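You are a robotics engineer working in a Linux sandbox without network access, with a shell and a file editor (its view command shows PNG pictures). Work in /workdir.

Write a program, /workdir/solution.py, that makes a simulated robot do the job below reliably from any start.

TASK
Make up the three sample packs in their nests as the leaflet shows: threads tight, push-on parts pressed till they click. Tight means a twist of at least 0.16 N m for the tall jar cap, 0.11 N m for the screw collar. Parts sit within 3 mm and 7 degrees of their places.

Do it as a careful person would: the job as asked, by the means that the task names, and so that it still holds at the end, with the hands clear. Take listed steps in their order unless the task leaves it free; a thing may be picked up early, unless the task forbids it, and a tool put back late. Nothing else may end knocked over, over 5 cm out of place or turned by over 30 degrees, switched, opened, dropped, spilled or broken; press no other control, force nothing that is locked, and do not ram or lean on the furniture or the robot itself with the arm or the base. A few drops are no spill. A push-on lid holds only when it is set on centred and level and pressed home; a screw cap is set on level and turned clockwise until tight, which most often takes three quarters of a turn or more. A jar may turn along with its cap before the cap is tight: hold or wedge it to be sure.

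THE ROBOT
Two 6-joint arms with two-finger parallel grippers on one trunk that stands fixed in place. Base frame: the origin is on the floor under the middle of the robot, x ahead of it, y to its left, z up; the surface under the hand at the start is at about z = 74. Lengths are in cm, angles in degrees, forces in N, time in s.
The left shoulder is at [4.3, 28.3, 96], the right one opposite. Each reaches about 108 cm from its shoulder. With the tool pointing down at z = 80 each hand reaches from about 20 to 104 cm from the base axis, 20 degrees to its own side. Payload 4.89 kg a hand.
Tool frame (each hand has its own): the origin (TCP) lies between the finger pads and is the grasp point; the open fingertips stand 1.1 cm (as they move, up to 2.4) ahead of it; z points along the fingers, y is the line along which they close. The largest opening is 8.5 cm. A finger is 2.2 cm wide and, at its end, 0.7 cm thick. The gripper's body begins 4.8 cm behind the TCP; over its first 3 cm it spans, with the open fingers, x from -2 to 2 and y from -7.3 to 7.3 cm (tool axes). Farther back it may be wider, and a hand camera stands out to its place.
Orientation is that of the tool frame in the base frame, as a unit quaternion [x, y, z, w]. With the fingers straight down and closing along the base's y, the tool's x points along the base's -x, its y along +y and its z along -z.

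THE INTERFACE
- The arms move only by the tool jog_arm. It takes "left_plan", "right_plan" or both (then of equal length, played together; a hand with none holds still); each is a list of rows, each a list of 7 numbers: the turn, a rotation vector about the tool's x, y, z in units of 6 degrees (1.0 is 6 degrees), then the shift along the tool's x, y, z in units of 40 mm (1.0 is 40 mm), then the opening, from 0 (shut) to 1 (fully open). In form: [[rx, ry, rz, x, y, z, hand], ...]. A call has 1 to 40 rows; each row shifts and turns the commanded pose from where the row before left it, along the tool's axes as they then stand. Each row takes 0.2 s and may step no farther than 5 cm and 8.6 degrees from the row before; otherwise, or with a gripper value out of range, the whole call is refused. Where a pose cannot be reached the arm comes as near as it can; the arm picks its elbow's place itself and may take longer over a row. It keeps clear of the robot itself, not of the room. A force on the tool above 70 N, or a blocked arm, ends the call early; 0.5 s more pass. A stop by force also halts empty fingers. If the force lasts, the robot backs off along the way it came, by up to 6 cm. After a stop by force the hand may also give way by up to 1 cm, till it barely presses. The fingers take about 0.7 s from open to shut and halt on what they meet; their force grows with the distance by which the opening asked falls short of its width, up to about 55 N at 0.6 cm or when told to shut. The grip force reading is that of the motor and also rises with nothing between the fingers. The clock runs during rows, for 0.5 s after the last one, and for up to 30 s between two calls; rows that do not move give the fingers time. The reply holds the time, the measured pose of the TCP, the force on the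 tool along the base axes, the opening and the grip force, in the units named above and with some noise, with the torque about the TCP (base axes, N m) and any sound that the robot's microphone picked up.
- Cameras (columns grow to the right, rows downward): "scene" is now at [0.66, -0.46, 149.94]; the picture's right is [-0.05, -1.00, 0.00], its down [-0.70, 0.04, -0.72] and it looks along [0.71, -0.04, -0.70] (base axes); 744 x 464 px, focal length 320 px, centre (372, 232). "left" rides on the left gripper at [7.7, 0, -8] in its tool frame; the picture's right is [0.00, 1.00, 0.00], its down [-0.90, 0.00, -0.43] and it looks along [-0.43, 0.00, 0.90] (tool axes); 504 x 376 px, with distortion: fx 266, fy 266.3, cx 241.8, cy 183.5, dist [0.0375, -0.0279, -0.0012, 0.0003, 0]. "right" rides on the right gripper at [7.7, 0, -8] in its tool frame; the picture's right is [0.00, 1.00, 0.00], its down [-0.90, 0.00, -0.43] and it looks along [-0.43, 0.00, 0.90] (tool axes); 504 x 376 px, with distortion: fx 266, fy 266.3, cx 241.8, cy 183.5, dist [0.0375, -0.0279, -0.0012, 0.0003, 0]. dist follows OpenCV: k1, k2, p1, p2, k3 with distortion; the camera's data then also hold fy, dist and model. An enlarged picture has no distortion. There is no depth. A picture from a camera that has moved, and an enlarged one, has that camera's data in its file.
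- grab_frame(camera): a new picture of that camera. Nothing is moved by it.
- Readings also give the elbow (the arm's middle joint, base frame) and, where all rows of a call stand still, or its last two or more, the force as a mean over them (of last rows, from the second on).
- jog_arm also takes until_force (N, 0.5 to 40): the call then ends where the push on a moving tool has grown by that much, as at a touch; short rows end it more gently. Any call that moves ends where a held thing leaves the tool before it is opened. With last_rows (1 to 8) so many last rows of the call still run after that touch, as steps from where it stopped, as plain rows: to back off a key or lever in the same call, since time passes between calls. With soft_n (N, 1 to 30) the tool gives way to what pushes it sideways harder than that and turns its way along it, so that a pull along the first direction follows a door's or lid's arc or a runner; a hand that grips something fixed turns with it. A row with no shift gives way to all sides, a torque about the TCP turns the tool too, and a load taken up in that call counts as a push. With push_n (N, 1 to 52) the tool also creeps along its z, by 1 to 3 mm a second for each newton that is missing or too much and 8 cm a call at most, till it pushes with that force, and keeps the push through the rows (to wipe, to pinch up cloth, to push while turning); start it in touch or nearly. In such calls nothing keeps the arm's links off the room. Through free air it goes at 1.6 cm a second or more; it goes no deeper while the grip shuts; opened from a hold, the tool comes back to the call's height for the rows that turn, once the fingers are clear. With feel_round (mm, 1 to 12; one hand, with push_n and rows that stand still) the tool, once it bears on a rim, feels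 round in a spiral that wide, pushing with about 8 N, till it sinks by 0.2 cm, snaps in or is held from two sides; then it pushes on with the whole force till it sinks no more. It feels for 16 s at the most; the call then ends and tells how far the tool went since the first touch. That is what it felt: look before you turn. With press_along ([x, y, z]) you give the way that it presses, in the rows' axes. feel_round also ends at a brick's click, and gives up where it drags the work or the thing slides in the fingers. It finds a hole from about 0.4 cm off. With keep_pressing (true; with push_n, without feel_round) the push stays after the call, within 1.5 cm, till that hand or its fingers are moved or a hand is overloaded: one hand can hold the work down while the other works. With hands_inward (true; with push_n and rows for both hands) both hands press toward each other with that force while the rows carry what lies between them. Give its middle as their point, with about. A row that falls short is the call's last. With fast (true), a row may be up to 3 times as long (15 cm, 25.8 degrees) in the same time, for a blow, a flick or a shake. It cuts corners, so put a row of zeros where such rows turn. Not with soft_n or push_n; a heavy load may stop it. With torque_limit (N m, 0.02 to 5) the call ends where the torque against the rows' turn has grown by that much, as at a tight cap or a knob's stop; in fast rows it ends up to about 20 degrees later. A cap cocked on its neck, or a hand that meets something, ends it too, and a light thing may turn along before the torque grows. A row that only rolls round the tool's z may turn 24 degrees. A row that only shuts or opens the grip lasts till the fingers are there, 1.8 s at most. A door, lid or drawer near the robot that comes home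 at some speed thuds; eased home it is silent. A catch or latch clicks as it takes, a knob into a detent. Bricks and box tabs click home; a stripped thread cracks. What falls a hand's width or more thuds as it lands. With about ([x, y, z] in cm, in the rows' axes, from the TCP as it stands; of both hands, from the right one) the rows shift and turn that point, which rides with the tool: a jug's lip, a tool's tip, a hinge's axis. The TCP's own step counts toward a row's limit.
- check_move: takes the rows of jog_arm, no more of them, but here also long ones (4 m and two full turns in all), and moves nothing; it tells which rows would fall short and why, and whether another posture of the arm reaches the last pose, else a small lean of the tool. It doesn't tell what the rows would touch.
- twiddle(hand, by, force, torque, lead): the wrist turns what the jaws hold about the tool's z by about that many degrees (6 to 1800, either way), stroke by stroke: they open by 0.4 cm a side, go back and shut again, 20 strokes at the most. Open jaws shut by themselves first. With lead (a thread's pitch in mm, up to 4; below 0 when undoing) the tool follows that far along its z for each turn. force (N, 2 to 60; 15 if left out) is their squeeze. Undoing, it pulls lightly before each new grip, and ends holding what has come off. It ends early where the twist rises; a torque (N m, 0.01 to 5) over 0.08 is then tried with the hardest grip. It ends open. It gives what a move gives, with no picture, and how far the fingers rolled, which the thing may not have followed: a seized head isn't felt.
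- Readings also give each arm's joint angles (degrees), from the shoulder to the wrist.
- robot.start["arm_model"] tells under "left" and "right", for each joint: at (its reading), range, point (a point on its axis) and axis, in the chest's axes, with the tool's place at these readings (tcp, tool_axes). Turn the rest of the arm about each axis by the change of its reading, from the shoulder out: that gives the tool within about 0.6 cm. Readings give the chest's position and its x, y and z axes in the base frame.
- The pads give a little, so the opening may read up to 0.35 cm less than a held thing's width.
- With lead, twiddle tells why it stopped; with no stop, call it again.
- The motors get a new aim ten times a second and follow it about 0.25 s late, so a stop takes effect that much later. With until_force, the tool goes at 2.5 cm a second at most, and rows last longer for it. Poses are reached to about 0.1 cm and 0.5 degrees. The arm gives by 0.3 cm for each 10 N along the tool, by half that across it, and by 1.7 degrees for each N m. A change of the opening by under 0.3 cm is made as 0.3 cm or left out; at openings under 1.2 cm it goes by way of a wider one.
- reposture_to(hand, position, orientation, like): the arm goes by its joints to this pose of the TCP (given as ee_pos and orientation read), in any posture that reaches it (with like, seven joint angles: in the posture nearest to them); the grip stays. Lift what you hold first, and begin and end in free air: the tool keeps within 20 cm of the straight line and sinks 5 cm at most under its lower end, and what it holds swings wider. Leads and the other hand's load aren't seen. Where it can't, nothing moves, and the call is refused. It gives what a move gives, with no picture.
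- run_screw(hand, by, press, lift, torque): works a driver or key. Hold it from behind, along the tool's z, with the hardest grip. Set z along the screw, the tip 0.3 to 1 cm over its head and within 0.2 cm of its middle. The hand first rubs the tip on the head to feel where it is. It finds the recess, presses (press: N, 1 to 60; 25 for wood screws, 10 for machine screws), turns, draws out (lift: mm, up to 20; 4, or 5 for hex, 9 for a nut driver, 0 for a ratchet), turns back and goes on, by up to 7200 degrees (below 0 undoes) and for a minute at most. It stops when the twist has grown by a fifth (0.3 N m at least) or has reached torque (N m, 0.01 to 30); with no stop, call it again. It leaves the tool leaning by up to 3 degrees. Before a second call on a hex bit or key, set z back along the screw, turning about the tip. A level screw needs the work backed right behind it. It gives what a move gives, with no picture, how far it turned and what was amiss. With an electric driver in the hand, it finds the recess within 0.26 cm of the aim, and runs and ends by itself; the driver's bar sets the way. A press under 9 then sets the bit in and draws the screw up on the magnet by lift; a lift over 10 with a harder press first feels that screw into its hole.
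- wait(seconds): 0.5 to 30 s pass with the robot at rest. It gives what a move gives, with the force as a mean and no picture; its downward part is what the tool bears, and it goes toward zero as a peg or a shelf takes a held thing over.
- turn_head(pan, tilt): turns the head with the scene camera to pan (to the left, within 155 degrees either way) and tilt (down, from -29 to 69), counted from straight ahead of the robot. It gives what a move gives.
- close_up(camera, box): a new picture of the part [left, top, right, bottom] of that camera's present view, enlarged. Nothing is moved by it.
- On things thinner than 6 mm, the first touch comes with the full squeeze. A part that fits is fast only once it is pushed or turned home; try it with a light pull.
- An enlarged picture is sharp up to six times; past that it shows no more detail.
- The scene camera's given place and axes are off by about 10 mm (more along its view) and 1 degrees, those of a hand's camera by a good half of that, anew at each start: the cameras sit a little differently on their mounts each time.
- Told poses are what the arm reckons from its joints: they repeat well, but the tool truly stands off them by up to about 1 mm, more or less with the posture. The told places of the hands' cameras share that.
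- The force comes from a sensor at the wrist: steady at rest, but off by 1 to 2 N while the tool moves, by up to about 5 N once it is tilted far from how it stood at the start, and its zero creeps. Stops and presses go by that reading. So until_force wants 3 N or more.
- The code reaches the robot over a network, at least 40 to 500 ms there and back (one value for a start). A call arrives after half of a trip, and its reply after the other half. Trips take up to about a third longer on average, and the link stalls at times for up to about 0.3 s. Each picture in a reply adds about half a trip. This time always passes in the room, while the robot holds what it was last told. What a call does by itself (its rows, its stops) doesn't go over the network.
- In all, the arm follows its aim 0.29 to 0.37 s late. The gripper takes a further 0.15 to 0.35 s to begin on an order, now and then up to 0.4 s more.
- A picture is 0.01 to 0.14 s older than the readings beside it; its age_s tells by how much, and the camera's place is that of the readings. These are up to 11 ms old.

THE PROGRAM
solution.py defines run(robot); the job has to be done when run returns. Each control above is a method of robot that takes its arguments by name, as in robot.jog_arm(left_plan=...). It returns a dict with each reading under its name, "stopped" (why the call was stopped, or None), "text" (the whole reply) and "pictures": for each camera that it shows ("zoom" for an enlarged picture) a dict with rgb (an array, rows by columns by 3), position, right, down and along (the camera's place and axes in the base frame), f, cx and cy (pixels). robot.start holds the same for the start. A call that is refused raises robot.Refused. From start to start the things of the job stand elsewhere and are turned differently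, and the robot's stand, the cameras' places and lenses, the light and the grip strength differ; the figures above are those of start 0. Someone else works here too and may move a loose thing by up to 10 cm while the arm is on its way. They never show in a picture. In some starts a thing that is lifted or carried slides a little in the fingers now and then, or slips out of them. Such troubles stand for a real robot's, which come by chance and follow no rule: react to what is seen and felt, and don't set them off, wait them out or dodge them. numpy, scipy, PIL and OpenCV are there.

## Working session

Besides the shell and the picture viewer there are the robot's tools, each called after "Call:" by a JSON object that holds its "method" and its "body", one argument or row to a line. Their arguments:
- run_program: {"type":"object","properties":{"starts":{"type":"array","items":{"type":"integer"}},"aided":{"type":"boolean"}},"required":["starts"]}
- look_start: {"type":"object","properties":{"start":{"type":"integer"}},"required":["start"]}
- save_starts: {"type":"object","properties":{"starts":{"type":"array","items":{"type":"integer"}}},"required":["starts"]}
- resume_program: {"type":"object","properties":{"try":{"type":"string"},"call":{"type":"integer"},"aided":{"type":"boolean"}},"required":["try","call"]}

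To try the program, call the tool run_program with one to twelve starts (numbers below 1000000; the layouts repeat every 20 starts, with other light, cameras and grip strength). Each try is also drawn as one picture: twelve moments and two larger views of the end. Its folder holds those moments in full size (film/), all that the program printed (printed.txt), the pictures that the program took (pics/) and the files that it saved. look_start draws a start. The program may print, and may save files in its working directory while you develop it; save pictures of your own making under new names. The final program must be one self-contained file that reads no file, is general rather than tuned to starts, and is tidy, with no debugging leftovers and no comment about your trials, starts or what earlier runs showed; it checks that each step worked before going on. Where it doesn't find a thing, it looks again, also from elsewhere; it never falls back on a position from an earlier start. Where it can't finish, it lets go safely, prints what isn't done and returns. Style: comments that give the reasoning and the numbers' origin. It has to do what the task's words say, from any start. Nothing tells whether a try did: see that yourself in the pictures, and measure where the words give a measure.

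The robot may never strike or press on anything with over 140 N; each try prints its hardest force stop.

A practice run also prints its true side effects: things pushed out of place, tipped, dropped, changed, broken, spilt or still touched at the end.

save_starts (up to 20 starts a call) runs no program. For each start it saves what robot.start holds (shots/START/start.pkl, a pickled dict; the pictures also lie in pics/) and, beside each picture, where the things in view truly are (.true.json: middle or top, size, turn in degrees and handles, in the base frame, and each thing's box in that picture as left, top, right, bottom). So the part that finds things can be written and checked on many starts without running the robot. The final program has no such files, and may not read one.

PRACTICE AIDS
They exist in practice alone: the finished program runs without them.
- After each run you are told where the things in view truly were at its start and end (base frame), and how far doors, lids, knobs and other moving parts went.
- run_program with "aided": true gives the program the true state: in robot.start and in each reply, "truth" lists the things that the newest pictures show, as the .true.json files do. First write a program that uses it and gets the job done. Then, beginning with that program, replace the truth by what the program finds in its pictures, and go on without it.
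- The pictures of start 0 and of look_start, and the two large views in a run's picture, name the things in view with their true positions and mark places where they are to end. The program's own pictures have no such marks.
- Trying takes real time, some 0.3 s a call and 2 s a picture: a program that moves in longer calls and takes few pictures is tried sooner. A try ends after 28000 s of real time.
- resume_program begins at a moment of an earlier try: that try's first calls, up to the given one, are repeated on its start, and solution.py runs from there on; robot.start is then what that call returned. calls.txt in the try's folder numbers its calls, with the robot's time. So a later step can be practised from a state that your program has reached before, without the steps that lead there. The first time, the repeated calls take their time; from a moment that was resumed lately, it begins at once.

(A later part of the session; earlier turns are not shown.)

```bash
cd /workdir; wc -l src/*.py; cat src/a_geom.py src/b_parts.py
```

```text
  226 src/a_geom.py
  225 src/b_parts.py
  282 src/c_view.py
  203 src/d_arm.py
  269 src/e_bench.py
  633 src/f_job.py
 1838 total
from dataclasses import dataclass
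from itertools import product

import cv2
import numpy as np
from scipy.optimize import least_squares
from scipy.spatial.transform import Rotation

cv2.setNumThreads(1)

# ---------------------------------------------------------------------------
# Poses: 4 x 4 matrices, centimetres and degrees
# ---------------------------------------------------------------------------


def pose(turn=np.eye(3), at=(0, 0, 0)):
    matrix = np.eye(4)
    matrix[:3, :3], matrix[:3, 3] = turn, at
    return matrix


def shift(x=0.0, y=0.0, z=0.0):
    return pose(at=(x, y, z))


def spin(x=0.0, y=0.0, z=0.0):
    return pose(Rotation.from_rotvec([x, y, z], degrees=True).as_matrix())


def nudge(six):
    """A small pose from three shifts and a rotation vector."""
    return shift(*six[:3]) @ spin(*six[3:])


def inverse(frame):
    return pose(frame[:3, :3].T, -frame[:3, :3].T @ frame[:3, 3])


def apply(frame, points):
    return np.asarray(points, float) @ frame[:3, :3].T + frame[:3, 3]


def rotvec(frame):
    return Rotation.from_matrix(frame[..., :3, :3]).as_rotvec(degrees=True)


def tilt(frame):
    return np.degrees(np.arccos(np.clip(frame[2, 2], -1, 1)))


def yaw(frame):
    """The turn about the vertical that is left once the tilt is taken out."""
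    return np.degrees(np.arctan2(frame[1, 0] - frame[0, 1], frame[0, 0] + frame[1, 1]))


def wrap(angle, period=360):
    return (angle + period / 2) % period - period / 2


def apart(one, other):
    return np.linalg.norm(one[:2, 3] - other[:2, 3])


# ---------------------------------------------------------------------------
# Shapes
# ---------------------------------------------------------------------------


class Solid:
    """A turned body, or with `corner` (a radius) a square one, about the z axis.

    The profile lists (radius, height) counter-clockwise; a third number chamfers that edge.
    """

    CELL = 0.02

    def __init__(self, profile, corner=None, place=np.eye(4)):
        points, creases = [], []
        for i, (r, z, *chamfer) in enumerate(profile):
            here = np.array([r, z], float)
            back, on = (np.array(profile[(i + k) % len(profile)][:2]) - here for k in (-1, 1))
            back, on = back / np.linalg.norm(back), on / np.linalg.norm(on)
            if chamfer:
                points += [here + chamfer[0] * back, here + chamfer[0] * on]
                creases += [False, False]
            else:
                points.append(here)
                creases.append(r > 0 and back[0] * on[1] - back[1] * on[0] < -0.7)
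        self.profile = np.array(points + points[:1])
        self.creases, self.place = np.array(creases), place
        radius, self.low = self.profile[:, 0].max(), self.profile[:, 1].min()
        self.flat = 0.0 if corner is None else radius - corner
        if corner is None:
            angles, feet = np.linspace(0, 360, 49), np.zeros((49, 2))
        else:
            side = [(0, u) for u in np.linspace(-1, 1, 8)[:-1]] + [(a, 1) for a in range(0, 90, 18)]
            ring = [(90 * k + a, apply(spin(z=90 * k), (1, u, 0))[:2]) for k in range(4) for a, u in side]
            angles, feet = (np.array(column) for column in zip(*ring, ring[0]))
        self.out = np.stack([np.cos(np.radians(angles)), np.sin(np.radians(angles))], 1)
        r, z = self.profile.T[:, :, None, None]
        across = feet * np.minimum(r, self.flat) + self.out * np.maximum(r - self.flat, 0)
        self.mesh = np.concatenate([across, z + 0 * across[..., :1]], 2)
        run = np.diff(self.profile, axis=0)
        dr, dz = (run / np.linalg.norm(run, axis=1, keepdims=True)).T[:, :, None, None]
        self.normals = np.concatenate([dz * self.out, -dr + 0 * self.out[:, :1]], 2)
        self.rings = apply(place, self.mesh)
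        cells = np.int32(np.round((self.profile - [0, self.low]) / self.CELL)) + [0, 2]
        section = cv2.fillPoly(np.zeros(cells.max(0)[::-1] + 3, np.uint8), [np.int32(cells)], 1)
        self.section = cv2.erode(section, np.ones((3, 3))) > 0

    def contains(self, points):
        points = apply(inverse(self.place), points)
        r = np.linalg.norm(np.maximum(abs(points[..., :2]) - self.flat, 0), axis=-1) + self.flat
        rows, columns = self.section.shape
        row = np.clip(((points[..., 2] - self.low) / self.CELL + 2.5).astype(int), 0, rows - 1)
        return self.section[row, np.minimum((r / self.CELL + 0.5).astype(int), columns - 1)]

    def edges(self, eye, faint):
        """Points and tangents of the lines that a camera at `eye` sees as edges.

        The `faint` ones, at chamfers, tell a part's ends apart but are too soft to measure by.
        """
        facing = ((apply(inverse(self.place), eye) - self.mesh[:-1]) * self.normals).sum(2)
        front, before = facing > 0, np.roll(facing > 0, 1, 0)
        convex = np.cross(np.roll(self.normals[:, 0], 1, 0), self.normals[:, 0])[:, 1:2] < 0
        real = self.profile[:-1, :1] > 0
        rims = ((front != before) | front & (faint | self.creases[:, None])) & convex & real
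        i, j = np.nonzero(rims[:, :-1])
        points, tangents = [self.mesh[i, j]], [np.c_[-self.out[j, 1], self.out[j, 0], 0 * j]]
        flanks = (front[:, :-1] != front[:, 1:]) & (self.normals[:, :1, 0] > 0.3) & real
        for i, j in zip(*np.nonzero(flanks)):
            share = facing[i, j] / (facing[i, j] - facing[i, j + 1])
            low, high = self.mesh[i:i + 2, j] * (1 - share) + self.mesh[i:i + 2, j + 1] * share
            length = np.linalg.norm(high - low)
            count = int(length / 0.2)
            points.append(low + (np.arange(count)[:, None] + 0.5) / max(count, 1) * (high - low))
            tangents.append(np.tile((high - low) / length, (count, 1)))
        return apply(self.place, np.vstack(points)), np.vstack(tangents) @ self.place[:3, :3].T


class Shape:
    """A rigid thing made of solids; its origin is the middle of its foot."""

    def __init__(self, *solids):
        self.solids = solids
        self.points = np.vstack([solid.rings[:, ::2].reshape(-1, 3) for solid in solids])
        bands = [band for solid in solids for band in zip(solid.rings[:-1, ::2], solid.rings[1:, ::2])]
        self.skin = np.vstack([ring for a, b in bands
                               for ring in np.linspace(a, b, int(np.linalg.norm(b[0] - a[0]) / 0.15) + 1, False)])
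        self.height = self.points[:, 2].max()
        self.middle = np.array([0, 0, self.height / 2])
        self.size = np.linalg.norm(self.points - self.middle, axis=1).max()
        grid = self.middle + self.size * (np.indices((41, 41, 41)).reshape(3, -1).T / 20 - 1)
        self.mass = grid[np.any([solid.contains(grid) for solid in solids], 0)].mean(0)

    def slices(self, frame):
        """Convex pieces whose union is the shape with its holes filled."""
        for solid in self.solids:
            rings = apply(frame, solid.rings)
            for i in np.nonzero(solid.normals[:, 0, 0] > 0.01)[0]:
                yield rings[i:i + 2].reshape(-1, 3)

    def edges(self, frame, eye, faint):
        local = apply(inverse(frame), eye)
        points, tangents = map(np.vstack, zip(*(solid.edges(local, faint) for solid in self.solids)))
        points, tangents = apply(frame, points), tangents @ frame[:3, :3].T
        seen = ~self.hides(frame, points, eye)
        return points[seen], tangents[seen]

    def hides(self, frame, points, eye):
        """Which points lie behind the shape: their rays are followed in steps of 1 mm."""
        points, eye = apply(inverse(frame), points), apply(inverse(frame), eye)
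        rays = (eye - points) / np.linalg.norm(eye - points, axis=1, keepdims=True)
        nearest = ((self.middle - points) * rays).sum(1)
        steps = np.maximum(nearest[:, None] + np.arange(-self.size, self.size, 0.1), 0.15)
        samples = points[:, None] + rays[:, None] * steps[..., None]
        return np.any([solid.contains(samples).any(1) for solid in self.solids], 0)


class Group:
    """Things that are measured as one, given by their poses on the bench."""

    def __init__(self, things, middle):
        self.things, self.middle = things, middle

    def edges(self, frame, eye, faint):
        found = []
        for thing in self.things:
            points, tangents = thing.shape.edges(frame @ thing.frame, eye, faint)
            hidden = [other.shape.hides(frame @ other.frame, points, eye)
                      for other in self.things if other is not thing]
            seen = ~np.any([np.zeros(len(points), bool)] + hidden, 0)
            found.append((points[seen], tangents[seen]))
        return tuple(map(np.vstack, zip(*found)))


# The sizes below were measured on the parts with the hand cameras and the jaws.
JAR = Shape(
    Solid([(0, 0), (2.6, 0, 0.15), (2.6, 3.67, 0.13), (0, 3.67)], corner=0.87),
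    Solid([(1.92, 3.0), (2.3, 3.0), (2.3, 4.7), (1.92, 4.7, 0.05)]))
POD = Shape(Solid([(0, 0), (1.9, 0, 0.2), (1.9, 4.2), (2.19, 4.2), (2.19, 4.4, 0.04),
                   (1.6, 4.4, 0.06), (1.6, 3.3), (0, 3.3)]))
DISC = Shape(Solid([(0, 0), (1.57, 0, 0.12), (1.57, 0.63), (2.15, 0.63), (2.15, 0.87),
                    (0.7, 0.87), (0.7, 2.0, 0.09), (0, 2.0)]))
CAP = Shape(Solid([(0, 2.8), (2.38, 2.8), (2.38, 0, 0.08), (2.74, 0, 0.05), (2.74, 3.12, 0.13), (0, 3.12)]))
BOTTLE = Shape(
    Solid([(0, 0), (1.9, 0, 0.17), (1.9, 6.4, 0.15), (0, 6.4)], corner=0.72),
    Solid([(0.8, 6.0), (1.17, 6.0), (1.17, 8.0, 0.09), (0.8, 8.0, 0.08)]))
PUMP_HEAD = [(0.65, 6.7), (0.65, 8.1, 0.08), (0.3, 8.1), (0.3, 9.0, 0.08), (0, 9.0)]
DIP_PUMP = Shape(Solid([(0, 0), (0.25, 0, 0.08), (0.25, 3.6), (0.77, 4.5), (0.77, 6.5), (1.11, 6.5),
                        (1.11, 6.7, 0.04), *PUMP_HEAD]))
COLLAR = Shape(Solid([(0.7, 1.6), (1.27, 1.6), (1.27, 0, 0.06), (1.55, 0, 0.05), (1.55, 1.9, 0.1), (0.7, 1.9)]))
SPOUT = Shape(
    Solid([(0, 1.0), (0.35, 1.0), (0.35, 0, 0.08), (0.93, 0, 0.04), (0.93, 2.0, 0.13), (0, 2.0)]),
    Solid([(0, 0.6), (0.32, 0.6), (0.32, 2.61, 0.07), (0, 2.61)], 0.12, shift(z=1.55) @ spin(y=-90)))
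BARREL = Shape(Solid([(0, 0), (1.7, 0, 0.1), (1.7, 7.8, 0.05), (1.4, 7.8, 0.05), (1.4, 0.4), (0, 0.4)]))
PISTON = Shape(Solid([(0, 0), (1.31, 0, 0.25), (1.31, 1.6, 0.12), (0, 1.6)]))
AIR_PUMP = Shape(Solid([(0, 0), (1.31, 0, 0.13), (1.31, 1.0), (1.69, 1.0), (1.69, 2.0), (1.37, 2.0),
                        (1.37, 2.9, 0.09), (0.34, 2.9), (0.34, 3.7, 0.09), (0, 3.7)]))
ACTUATOR = Shape(Solid([(0, 1.0), (0.35, 1.0), (0.35, 0, 0.08), (1.1, 0, 0.05), (1.1, 1.63, 0.15), (0, 1.63)]))
OVERCAP = Shape(Solid([(0, 2.9), (1.44, 2.9), (1.44, 0, 0.05), (1.73, 0), (1.73, 3.1, 0.12), (0, 3.1)]))
STAND = Shape(Solid([(0, 0), (2.7, 0), (2.7, 0.4, 0.05), (1.25, 0.4), (1.25, 6.0), (1.1, 6.0), (1.1, 7.2),
                     (0, 7.2)]))
# The pump hangs in its stand with its foot 0.7 cm up; its head adds to the stand's outline.
HUNG = shift(z=0.7)
FULL_STAND = Shape(*STAND.solids, Solid([(0, 6.7), *PUMP_HEAD], place=HUNG))


class Fixture(Shape):
    """Three blocks on a plate, along y; x points away from the robot."""

    PITCH, TOP, FLOOR = 8.6, 3.0, 1.4

    def __init__(self):
        block = [(0, 0), (3.7, 0), (3.7, self.TOP, 0.1), (0, self.TOP)]
        plate = [(0, 0), (4.3, 0), (4.3, 0.8), (0, 0.8)]
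        super().__init__(*[Solid(block, 1.05, shift(y=k * self.PITCH)) for k in (1, 0, -1)],
                         *[Solid(plate, 0.1, shift(y=y)) for y in (10.2, 3.4, -3.4, -10.2)])
        # White on white, only the feet of the chamfers round blocks and pockets show well.
        points, tangents = [], []
        for k, pocket in zip((1, 0, -1), ((2.64, 0.0), (1.93, 0.0), (1.735, None))):
            for (half, corner), z in (((3.7, 1.05), self.TOP - 0.1), (pocket, self.TOP - 0.15)):
                ring = Solid([(0, 0), (half, 0), (half, z), (0, z)], corner)
                off_corner = np.linalg.norm(ring.rings[2, :, :2], axis=1) < 1.38 * half
                points.append(ring.rings[2, off_corner] + [0, k * self.PITCH, 0])
                tangents.append(np.cross([0, 0, 1], ring.normals[1, off_corner]))
        self.lines = np.vstack(points), np.vstack(tangents)

    def edges(self, frame, eye, faint):
        return apply(frame, self.lines[0]), self.lines[1] @ frame[:3, :3].T


class Board(Shape):
    """The leaflet: 42 cm wide, its top 26.5 cm up and 18.6 cm back. The origin is on its lower edge."""

    def __init__(self):
        self.rungs = np.array([[(18.6 * t, y, 26.5 * t) for y in (-21, 21)] for t in np.linspace(0, 1, 20)])
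        self.height, self.middle, self.size = 26.5, self.rungs.mean((0, 1)), 26.5

    def slices(self, frame):
        for i in range(len(self.rungs) - 1):
            strip = self.rungs[i:i + 2].reshape(-1, 3)
            yield apply(frame, np.vstack([strip, strip * [1, 1, 0]]))


# Colours as log(red / green), log(blue / green) and log(brightness), each less the mat's, which
# takes out light and colour cast. Lit faces, shaded faces and glare have an entry each.
COLOURS = {
    "mat": [(0, 0, 0), (0.01, 0, -0.5)],
    "white": [(0.25, 0.105, 0.5), (0.21, 0.13, -0.2)],
    "paper": [(0.28, 0.05, 0.45), (0.26, 0.04, -0.1)],
    "pink": [(0.52, 0.11, 0.1), (0.75, 0.11, -0.8)],
    "gold": [(0.38, -0.42, 0.2), (0.14, -0.5, -0.4), (0.32, -0.17, 0.9)],
    "brown": [(0.65, -0.25, -0.7), (0.8, -0.45, -0.2), (0.5, -0.12, -0.9)],
    "teal": [(-0.45, 0.02, 0)],
    "sky": [(-0.01, 0.22, -0.1)],
    "blue": [(-0.02, 0.42, 0)],
    "navy": [(-0.25, 0.7, -0.2), (0, 0.62, 0.2)],
    "black": [(0.1, 0.12, -1.25)],
}
PALE = ("white", "paper")
PLAIN_MAT = np.array([-0.30, -0.08, 4.75])  # in plain light; white lies twice as far off as any cast moves it
TABLE = 74.0
COCKED = 33  # degrees of tilt up to which a part is still taken from above; a spout rests on its nose at 36


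@dataclass(eq=False)
class Thing:
    """Something on the bench, and what is known of it."""

    name: str
    shape: Shape
    colours: tuple            # what it mostly shows
    extras: tuple = ()        # what it shows in places: label, glare, shade
    period: int = 0           # degrees of turn after which its outline repeats; 0 if it is round
    frame: np.ndarray = None  # its pose, as last seen
    upset: bool = False       # it fell or was knocked, and may no longer be upright

    def lying(self, turn):
        """Turned this way, and lowered until it touches z = 0, with its middle over the origin."""
        drop = -apply(turn, self.shape.points - self.shape.middle)[:, 2].min()
        return shift(z=drop) @ turn @ shift(*-self.shape.middle)

    def rests(self):
        """The poses in which it may stand or lie on the mat, over the bench's origin."""
        # It comes to rest at the tilts where its mass is lowest. A spout can also tip
        # onto its nose, and on its side it rolls by 14 degrees until the nose touches.
        turns = [(np.eye(4), self.period)]
        for side in (14, 166, 90) if self.period == 360 else (0,):
            tilted = [spin(x=angle) @ spin(z=side) for angle in range(0, 183, 2) if self.upset]
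            drops = [apply(self.lying(turn), self.shape.mass)[2] for turn in tilted]
            turns += [(turn, 360 if tilt(turn) < 179 else self.period)
                      for turn, before, drop, after in zip(tilted[1:], drops, drops[1:], drops[2:])
                      if before >= drop < after]
        return [shift(z=TABLE) @ spin(z=angle) @ self.lying(turn)
                for turn, period in turns for angle in range(0, period or 1, 15)]


@dataclass
class Grip:
    """The tool's pose in a part's frame, the width that it holds, and how it leaves the part at the next place."""

    tool: np.ndarray
    width: float
    cost: float
    lie: np.ndarray


@dataclass(eq=False)
class Part(Thing):
    """A part of a pack. Its label or spout is on its -x side, so that it fits with the fixture's yaw."""

    nest: int = 0             # 1, 0 or -1: the fixture's left, middle or right pocket
    seat: float = 0.0         # height of its foot over the pocket's floor, once fitted
    entry: float = 0.0        # how far above that its foot passes the rim that takes it
    width: float = 0.0        # across the place where it is held
    bite: float = 0.0         # height of the fingertips over its foot
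    short: float = 0.0        # how far above its seat it is when the hand meets resistance
    clicks: bool = False
    twist: float = 0.0        # N m that make its thread tight
    label: tuple = ()         # lower edge, upper edge and half width of its label
    front_known: bool = False
    floor: float = TABLE      # height of what it rests on
    home: bool = False        # the hand felt it click or go tight
    fitted: bool = False

    def grip(self, turn, back=0.0):
        """The tool's pose in the part's frame for the grip from above, its fingertips `back` cm higher."""
        return spin(z=turn) @ shift(z=self.bite + back) @ DOWN @ shift(z=-tip(self.width))

    def seating_grips(self):
        """The grips that can take the part straight to its seat."""
        if tilt(self.frame) > COCKED:
            # The dip pump cannot stand on its tube, and it needs no push: any grip on its head will seat it.
            return self.leaning_grips(lambda hand: np.eye(4), rim=self.entry) if self.shape is DIP_PUMP else []
        # A spout is held across its nose; a container may be held higher up.
        turns = {0: range(0, 360, 15), 90: range(0, 360, 90), 360: (0, 15, 165, 180, 195, 345)}[self.period]
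        return [Grip(self.grip(turn, back), self.width, 2 * back, np.eye(4))
                for turn in turns for back in ((0, 0.8) if self.label else (0,))]

    def righting_grips(self):
        """The grips that stand the part on the mat, or bring it a step nearer to standing."""
        def on_its_side(hand):
            turns = [spin(*angle * hand[:3, 1]) for angle in (80, -80)]
            return self.lying(max(turns, key=lambda turn: tilt(turn @ hand)))

        if self.shape is SPOUT and abs(self.frame[2, 1]) > 0.7:
            # On its side it is taken by its ends and let go on its nose, from where it tips towards its foot.
            return self.leaning_grips(lambda hand: self.lying(spin(y=-80)))
        if tilt(self.frame) > 100:
            return self.leaning_grips(on_its_side)
        return [] if self.shape is DIP_PUMP else self.leaning_grips(lambda hand: np.eye(4))

    def shifting_grips(self):
        """The grips that lay it elsewhere as it lies now, with its top towards the robot."""
        heading = np.degrees(np.arctan2(self.frame[1, 2], self.frame[0, 2]))
        return self.leaning_grips(lambda hand: self.lying(spin(z=180 - heading) @ pose(self.frame[:3, :3])))

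    def leaning_grips(self, lie_for, rim=0.0):
        """Grips from all sides. `lie_for` tells how each leaves the part; its lowest `rim` cm have to stay free."""
        grips, turns = [], range(0, 360, 90 if self.period == 90 else 15)
        across = [spin(z=turn) @ spin(y=lean) for turn in turns for lean in range(5, 360, 10)]
        by_the_ends = [spin(z=turn) @ spin(x=side) for turn in range(0, 360, 10) for side in (90, -90)]
        for hand in across + by_the_ends:
            frames = [shift(z=TABLE - self.floor) @ self.frame, shift(z=TABLE - rim) @ lie_for(hand)]
            # The pads have to stand upright, and a hand that leans by more than 55 degrees meets the bench.
            if all(abs((frame @ hand)[2, 1]) < 0.2 and tilt(frame @ hand) > 123 for frame in frames):
                found = self.firmest_grip(shift(*self.shape.middle) @ hand, frames)
                grips += [Grip(*found, lie_for(hand))] if found else []
        return grips

    def firmest_grip(self, hand, frames):
        """Slides a hand along its x and z to the best grip that is clear of the mat with the part at these poses.

        Returns the tool's pose, the width between the pads and a cost; None if there is no such grip.
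        """
        x, y, z = apply(inverse(hand), self.shape.skin).T
        tips = np.mgrid[x.min() - 0.6:x.max() + 0.7:0.2, :1, z.min() + 0.3:z.min() + 4:0.2].reshape(3, -1).T
        corners = mirrored([(1.1, self.width / 2 + 1, 0)])
        for frame in frames:
            tips = tips[apply(frame @ hand, tips[:, None] + corners)[..., 2].min(1) > TABLE + 0.2]
        # The pads are 2.2 cm wide and 4 cm long. They stop on the widest place within 0.15 cm of them.
        beside, up = abs(x - tips[:, :1]), tips[:, 2:] - z
        half = (abs(y) * (beside < 1.25) * (up > -0.15)).max(1, keepdims=True)
        bearing = (beside < 1.05) * np.clip(up, 0, 0.8)
        firm = np.minimum(*[(bearing * (side * y > half - 0.03)).sum(1) for side in (1, -1)])
        # Seven points of the skin make a line of 1 cm, on which a part does not swing.
        costs = 3 * np.maximum(1 - firm / 5.6, 0) + np.linalg.norm(apply(hand, tips) - self.shape.mass, axis=1) / 5
        costs[(firm < 0.5) | (half[:, 0] < 0.6) | (half[:, 0] > OPEN / 2 - 0.3)] = np.inf
        if not np.isfinite(costs).any():
            return None
        best = costs.argmin()
        width = 2 * half[best, 0]
        return hand @ shift(*tips[best]) @ shift(z=-tip(width)), width, costs[best]


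def leaflet_parts():
    """The parts in the order of the leaflet's steps 2 to 6."""
    return [
        Part("square jar", JAR, ("pink",), ("brown", "black"), 90,
             nest=1, seat=0.0, entry=1.6, width=5.2, bite=2.2, label=(1.9, 3.1, 1.3)),
        Part("square bottle", BOTTLE, ("brown",), PALE + ("black", "pink", "gold"), 90,
             nest=0, seat=0.0, entry=1.6, width=3.8, bite=4.5, label=(3.1, 5.3, 1.1)),
        Part("airless barrel", BARREL, ("sky",), PALE + ("blue",),
             nest=-1, seat=0.0, entry=1.6, width=3.4, bite=5.5, label=(4.4, 6.2, 1.55)),

        # The pod and the piston are let go as the fingertips meet the rim, and slide down alone.
        Part("refill pod", POD, ("teal",), PALE,
             nest=1, seat=0.6, entry=4.1, width=4.38, bite=3.4, short=0.7),
        Part("dip tube pump", DIP_PUMP, PALE,
             nest=0, seat=1.5, entry=6.5, width=1.3, bite=6.95),
        Part("follower piston", PISTON, ("navy",), ("blue",),
             nest=-1, seat=0.4, entry=7.4, width=2.64, bite=0.7, short=6.7),

        Part("sealing disc", DISC, PALE,
             nest=1, seat=4.35, entry=0.65, width=1.38, bite=1.08),
        Part("screw collar", COLLAR, ("gold",), PALE + ("brown", "black"),
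             nest=0, seat=6.66, entry=3.85, width=3.1, bite=0.55, short=0.6, twist=0.11),
        Part("airless pump", AIR_PUMP, PALE, ("sky", "black"),
             nest=-1, seat=6.8, entry=1.0, width=3.4, bite=1.2, short=0.14, clicks=True),

        Part("tall jar cap", CAP, ("gold",), PALE + ("brown",),
             nest=1, seat=3.7, entry=2.65, width=5.5, bite=0.8, short=0.5, twist=0.16),
        Part("spout head", SPOUT, ("black",), (), 360,
             nest=0, seat=9.6, entry=0.9, width=1.9, bite=0.45, short=0.7, clicks=True),
        Part("airless actuator", ACTUATOR, PALE,
             nest=-1, seat=9.7, entry=0.8, width=2.2, bite=0.35, short=0.65, clicks=True),

        Part("blue overcap", OVERCAP, ("blue",), ("sky", "navy"),
             nest=-1, seat=8.8, entry=2.5, width=3.46, bite=0.8, short=0.13, clicks=True),
    ]
```

```bash
cd /workdir; cat src/c_view.py
```

```text
# ---------------------------------------------------------------------------
# Pictures
# ---------------------------------------------------------------------------


def paint(image, corners, value):
    """Fills the convex hull of some pixel positions."""
    corners = np.int32(np.round(np.clip(corners, -9000, 9000) * 4))
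    cv2.fillConvexPoly(image, cv2.convexHull(corners), value, shift=2)


def grow(mask, pixels):
    size = 2 * max(int(round(pixels)), 1) + 1
    return cv2.dilate(mask, cv2.getStructuringElement(cv2.MORPH_ELLIPSE, (size, size)))


class View:
    """A picture without distortion, the pose of its camera, and where it tells nothing."""

    def __init__(self, picture, frame, mat=PLAIN_MAT):
        self.frame, self.focal, self.mat = frame, picture["f"], mat
        self.centre = np.array([picture["cx"], picture["cy"]]) - 0.5
        self.rgb = cv2.GaussianBlur(picture["rgb"].astype(np.float32), (0, 0), 1.0)
        # The root evens out the grain between bright and dark.
        self.tones = np.sqrt(self.rgb + 8)
        self.blind = np.zeros(self.rgb.shape[:2], np.uint8)
        self.names = self.name_colours()

    @property
    def eye(self):
        return self.frame[:3, 3]

    def name_colours(self):
        red, green, blue = np.log(self.rgb + 6).transpose(2, 0, 1)
        colour = np.dstack([red - green, blue - green, (red + green + blue) / 3])
        # The mat is the cluster nearest to its colour so far, if it fills a tenth of the picture.
        some = colour[::4, ::4].reshape(-1, 3)
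        for radius in (0.14, 0.10, 0.06):
            near = (np.linalg.norm(some[:, :2] - self.mat[:2], axis=1) < radius) & (some[:, 2] > 3.9)
            if near.mean() > 0.1:
                self.mat = np.median(some[near], axis=0)
        # Shading changes brightness far more than hue, so brightness counts a quarter.
        weight = np.float32([1, 1, 0.25])
        colour = (colour - np.float32(self.mat)) * weight
        kinds, samples = zip(*[(k, c) for k, name in enumerate(COLOURS) for c in COLOURS[name]])
        samples = np.float32(samples) * weight
        return np.uint8(kinds)[(colour @ samples.T - (samples ** 2).sum(1) / 2).argmax(2)]

    def showing(self, colours):
        return np.array([name in colours for name in COLOURS])[self.names] & (self.blind == 0)

    def shows(self, part, frame):
        """Whether a part's own colour is where its top would be; a rim under it can lend it edges."""
        top = part.shape.points[part.shape.points[:, 2] > part.shape.height - 0.2] * [0.93, 0.93, 1]
        return self.pick(self.showing(part.colours), self.project(apply(frame, top))).mean() > 0.25

    def project(self, points, frame=None):
        local = apply(inverse(self.frame if frame is None else frame), points)
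        return self.focal * local[..., :2] / np.maximum(local[..., 2:], 0.5) + self.centre

    def scale(self, point):
        """Pixels per centimetre at a point."""
        return self.focal / max((point - self.eye) @ self.frame[:3, 2], 0.5)

    def on_level(self, pixel, z):
        ray = self.frame[:3, :3] @ [*(pixel - self.centre) / self.focal, 1]
        return self.eye + ray * (z - self.eye[2]) / min(ray[2], -1e-3)

    def pick(self, image, pixels, outside=0):
        column, row = np.moveaxis(np.int32(np.round(np.clip(pixels, -1, 9000))), -1, 0)
        rows, columns = image.shape
        inside = (row >= 0) & (row < rows) & (column >= 0) & (column < columns)
        return np.where(inside, image[row * inside, column * inside], outside)

    def sees(self, points):
        return self.pick(self.blind, self.project(points), 1) == 0

    def tone(self, pixels):
        return cv2.remap(self.tones, np.float32(pixels), None, cv2.INTER_CUBIC,
                         borderMode=cv2.BORDER_REPLICATE)

    def outline(self, pieces, margin):
        """The pixels that some convex pieces cover, with a margin in centimetres."""
        mask, scales = np.zeros_like(self.blind), []
        for piece in pieces:
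            paint(mask, self.project(piece), 1)
            scales.append(self.scale(piece.mean(0)))
        return grow(mask, min(margin * min(scales), 25))

    def match(self, thing, frame, reach):
        """Slides the thing's silhouette by up to `reach` cm to where its colours fill it and no more.

        Returns the pose there and a score: 1 for a perfect match, 0 for none.
        """
        middle = apply(frame, thing.shape.middle)
        scale, pixel = self.scale(middle), self.project(middle)
        outline = [self.project(piece) for piece in thing.shape.slices(frame)]
        rim, reach = max(0.35 * scale, 2), int(reach * scale) + 2
        low = np.int32(np.vstack(outline).min(0) - rim - 2)
        size = np.int32(np.vstack(outline).max(0) + rim + 3) - low
        if size.max() > 1500:
            return frame, 0.0
        inside = np.zeros(size[::-1], np.uint8)
        for piece in outline:
            paint(inside, piece - low, 1)
        ring = grow(inside, rim) - inside
        move = np.float32([[1, 0, reach - low[0]], [0, 1, reach - low[1]]])
        names = cv2.warpAffine(np.where(self.blind, np.uint8(len(COLOURS)), self.names), move,
                               size + 2 * reach, flags=cv2.INTER_NEAREST, borderValue=len(COLOURS))
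        score = 0
        # What is hidden counts a little both ways, so a half-hidden thing is a poor match.
        for mask, own, extra, hidden in ((inside, 1, 0.7, 0.3), (ring, -1, -0.3, -0.2)):
            worth = [own if c in thing.colours else extra * (c in thing.extras) for c in COLOURS]
            score = score + cv2.matchTemplate(np.float32(worth + [hidden])[names],
                                              np.float32(mask / mask.sum()), cv2.TM_CCORR)
        _, best, _, where = cv2.minMaxLoc(score)
        return shift(*self.on_level(pixel + where - reach, middle[2]) - middle) @ frame, best

    def candidates(self, thing, rests):
        """The best pose of a thing, out of those it may rest in, on each patch of its colour."""
        shape, found = thing.shape, []
        patches = cv2.morphologyEx(np.uint8(self.showing(thing.colours)), cv2.MORPH_OPEN, np.ones((3, 3)))
        _, _, stats, middles = cv2.connectedComponentsWithStats(patches)
        for (_, _, width, height, area), pixel in zip(stats[1:], middles[1:]):
            spot = self.on_level(pixel, TABLE + shape.height / 2)
            scale = self.scale(spot)
            if not (25 < spot[0] < 130 and abs(spot[1]) < 80 and 0.2 < area / (shape.size * scale) ** 2 < 40):
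                continue
            reach = min(max(width, height) / scale / 2, 15) + shape.size / 2
            tries = []
            for rest in rests:
                x, y, _ = spot - apply(rest, shape.middle)
                tries.append(self.match(thing, shift(x, y) @ rest, reach))
            frame, score = max(tries, key=lambda entry: entry[1])
            if score > 0.25:
                found.append(self.match(thing, frame, 0.5))
        return found

    def across(self, camera, points, tangents):
        """Pixels of edge points and the unit normals to their edges."""
        pixels = self.project(points, camera)
        along = self.project(points + 0.01 * tangents, camera) - pixels
        return pixels, along[:, ::-1] * [1, -1] / (np.linalg.norm(along, axis=1, keepdims=True) + 1e-9)

    def nearest_edges(self, pixels, normals, reach):
        """The way along each normal to the likeliest edge within `reach` pixels, and how clear it is."""
        steps = np.arange(-reach - 1.5, reach + 1.51, 0.5)
        line = self.tone(pixels[:, None] + steps[:, None] * normals[:, None])
        change = np.linalg.norm(line[:, 4:] - line[:, :-4], axis=2)
        before, here, after, steps = change[:, :-2], change[:, 1:-1], change[:, 2:], steps[3:-3]
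        # A strong edge should not win outright over a clear one that is nearer.
        worth = np.minimum(here, 1.2 + 0.2 * here) * (here >= before) * (here > after)
        best = np.arange(len(pixels)), (worth * np.exp(-0.5 * (steps / reach) ** 2)).argmax(1)
        bend = np.minimum(before[best] - 2 * here[best] + after[best], -1e-6)
        way = steps[best[1]] + np.clip(0.25 * (before[best] - after[best]) / bend, -0.5, 0.5)
        return way, np.clip(worth[best], 0, 1) * (worth[best] > 0.25)

    def support(self, points, tangents):
        """For each edge point, from 0 to 1, how clear an edge the picture has within a pixel of it."""
        pixels, normals = self.across(self.frame, points, tangents)
        line = self.tone(pixels[:, None] + np.arange(-2, 2.1, 0.5)[:, None] * normals[:, None])
        change = np.linalg.norm(line[:, 4:] - line[:, :-4], axis=2).max(1)
        return change ** 2 / (change ** 2 + 0.25)

    def edges_of(self, shape, frame, behind, faint=False):
        """A shape's edge points and their tangents, less those that the hand or the things `behind` hide."""
        points, tangents = shape.edges(frame, self.eye, faint)
        seen = self.sees(points)
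        for thing in behind:
            seen &= ~thing.shape.hides(thing.frame, points, self.eye)
        return points[seen], tangents[seen]

    def side_points(self, part, azimuths, offsets, heights):
        """Points on a part's flank by height and place, and how squarely the camera faces each."""
        local = [[apply(spin(z=a), (-part.width / 2, y, z)) for a, y in zip(azimuths, offsets)] for z in heights]
        points = apply(part.frame, local)
        normals = np.array([part.frame[:3, :3] @ apply(spin(z=a), (-1, 0, 0)) for a in azimuths])
        rays = (self.eye - points) / np.linalg.norm(self.eye - points, axis=2, keepdims=True)
        return points, (rays * normals).sum(2) * self.sees(points)

    def label(self, part):
        """By how much a container's label is turned from its frame's front; None if it does not show."""
        if not part.period:
            return self.label_on_round(part)
        return next((face for face in (0, 90, 180, 270) if self.label_on_face(part, face)), None)

    def label_on_face(self, part, azimuth):
        low, high, half = part.label
        offsets = np.linspace(-half, half, 40)
        points, facing = self.side_points(part, [azimuth] * 40, offsets, np.linspace(low, high, 40))
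        if facing.min() < 0.25:
            return False
        if "paper" in part.extras:
            return self.pick(self.showing(PALE), self.project(points)).mean() > 0.5
        # The jar has only dark print. Its lines dip 9 % below the face's shading, a blank face 0.5 %.
        rows = self.tone(self.project(points)).mean((1, 2))
        smooth = np.polyval(np.polyfit(np.arange(40), rows, 2), np.arange(40))
        return np.ptp(rows / smooth) > 0.04

    def label_on_round(self, part):
        low, high, half = part.label
        azimuths, half = np.arange(360), round(np.degrees(2 * half / part.width))
        points, facing = self.side_points(part, azimuths, 0 * azimuths, np.linspace(low + 0.2, high - 0.2, 24))
        weight = np.clip(5 * facing.min(0) - 0.6, 0, 1)
        red, _, blue = 2 * np.log(np.median(self.tone(self.project(points)), axis=0)).T
        # Against the mat, the paper's red exceeds its blue by about 0.2; the barrel's falls short by 0.2.
        warmth = np.clip(red - blue - self.mat[0] + self.mat[1], -0.2, 0.2)
        inside = (abs(wrap(azimuths[:, None] - azimuths)) < half) @ (weight * (warmth - 0.04))
        rise = (np.roll(warmth, -3) - np.roll(warmth, 3)) * weight
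        edges = np.roll(rise, half) - np.roll(rise, -half)
        middle = (inside + 15 * edges).argmax()
        # Glare makes streaks of a few degrees; some 15 degrees of paper are the label.
        return wrap(middle) if inside[middle] > 1.5 else None


def fit_edges(sights, values, spread, reaches):
    """Robust least squares that lays model edges on picture edges.

    Each sight is a view, edge points, their tangents and the camera's pose as a function of the
    values. `spread` ties the values to zero. Returns the values and the share of points matched.
    """
    # Edge points next to each other err alike, so each counts as if good to 1.5 pixels only.
    tie = np.diag((1.5 / np.asarray(spread)) ** 2)
    for reach in reaches:
        slopes, ways, weights = [], [], []
        for view, points, tangents, camera in sights:
            if len(points) < 15:
                return values, 0.0
            pixels, normals = view.across(camera(values), points, tangents)
            way, weight = view.nearest_edges(pixels, normals, reach)
            slopes.append([((view.project(points, camera(values + step)) - pixels) * normals).sum(1) / 1e-4
                           for step in 1e-4 * np.eye(len(values))])
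            ways.append(way)
            weights.append(weight)
        slopes, ways, weights = np.hstack(slopes), np.hstack(ways), np.hstack(weights)
        change = np.zeros(len(values))
        for slack in (0.6, 0.6, 0.3, 0.3, 0.3):
            trust = weights / (1 + ((ways - change @ slopes) / (0.4 + slack * reach)) ** 2) ** 2
            change = np.linalg.solve((slopes * trust) @ slopes.T + tie, slopes @ (trust * ways) - tie @ values)
        values = values + change
    return values, np.mean((weights > 0) & (abs(ways - change @ slopes) < 0.4 + 0.4 * reach))


def measure(views, shape, frame, spread, axes=np.eye(4), behind=(), tries=500):
    """Fits a shape's edges to some views, starting from `frame`.

    `spread` tells how far off that may be, as shifts along and turns about `axes`;
    `behind` lists things that may hide some of it.
    Returns the pose and the share of the edge points that the pictures bear out.
    """
    spread, middle = np.maximum(spread, 1e-3), apply(frame, shape.middle)
    pivot, scale = pose(axes[:3, :3], middle), views[0].scale(middle)

    def moved(six):
        return pivot @ nudge(six) @ inverse(pivot)

    def sight(view, six):
        points, tangents = view.edges_of(shape, moved(six) @ frame, behind)
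        back = inverse(moved(six))
        return view, apply(back, points), tangents @ back[:3, :3].T, lambda values: inverse(moved(values)) @ view.frame

    six = np.zeros(6)
    sights = [sight(view, six) for view in views]
    if min(len(points) for _, points, _, _ in sights) < 15:
        return frame, 0.0
    # Trial poses first, so that the fit does not settle on a neighbouring edge.
    scatter = np.random.default_rng(0).standard_normal((tries, 6)) * np.linspace(0, 1.5, tries)[:, None] ** 0.5
    for share, reach in ((1.0, 0.10), (0.35, 0.05)):
        trials = six + share * scatter * spread
        turns = Rotation.from_rotvec(trials[:, 3:], degrees=True).as_matrix().transpose(0, 2, 1)
        worth = -0.004 * ((trials / spread) ** 2).sum(1)
        for view, points, tangents, _ in sights:
            pixels = view.project(apply(pivot, apply(inverse(pivot), points) @ turns + trials[:, None, :3]))
            step = view.across(view.frame, points, tangents)[1] * max(reach * scale, 1.5)
            change = np.linalg.norm(view.tone(pixels + step) - view.tone(pixels - step), axis=2)
            worth += (change / (change + 1)).mean(1) / len(views)
        six = trials[worth.argmax()]
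    for reach in (0.09, 0.05):
        six, share = fit_edges([sight(view, six) for view in views], six, spread, [max(reach * scale, 2.0)] * 2)
    return moved(six) @ frame, share
```

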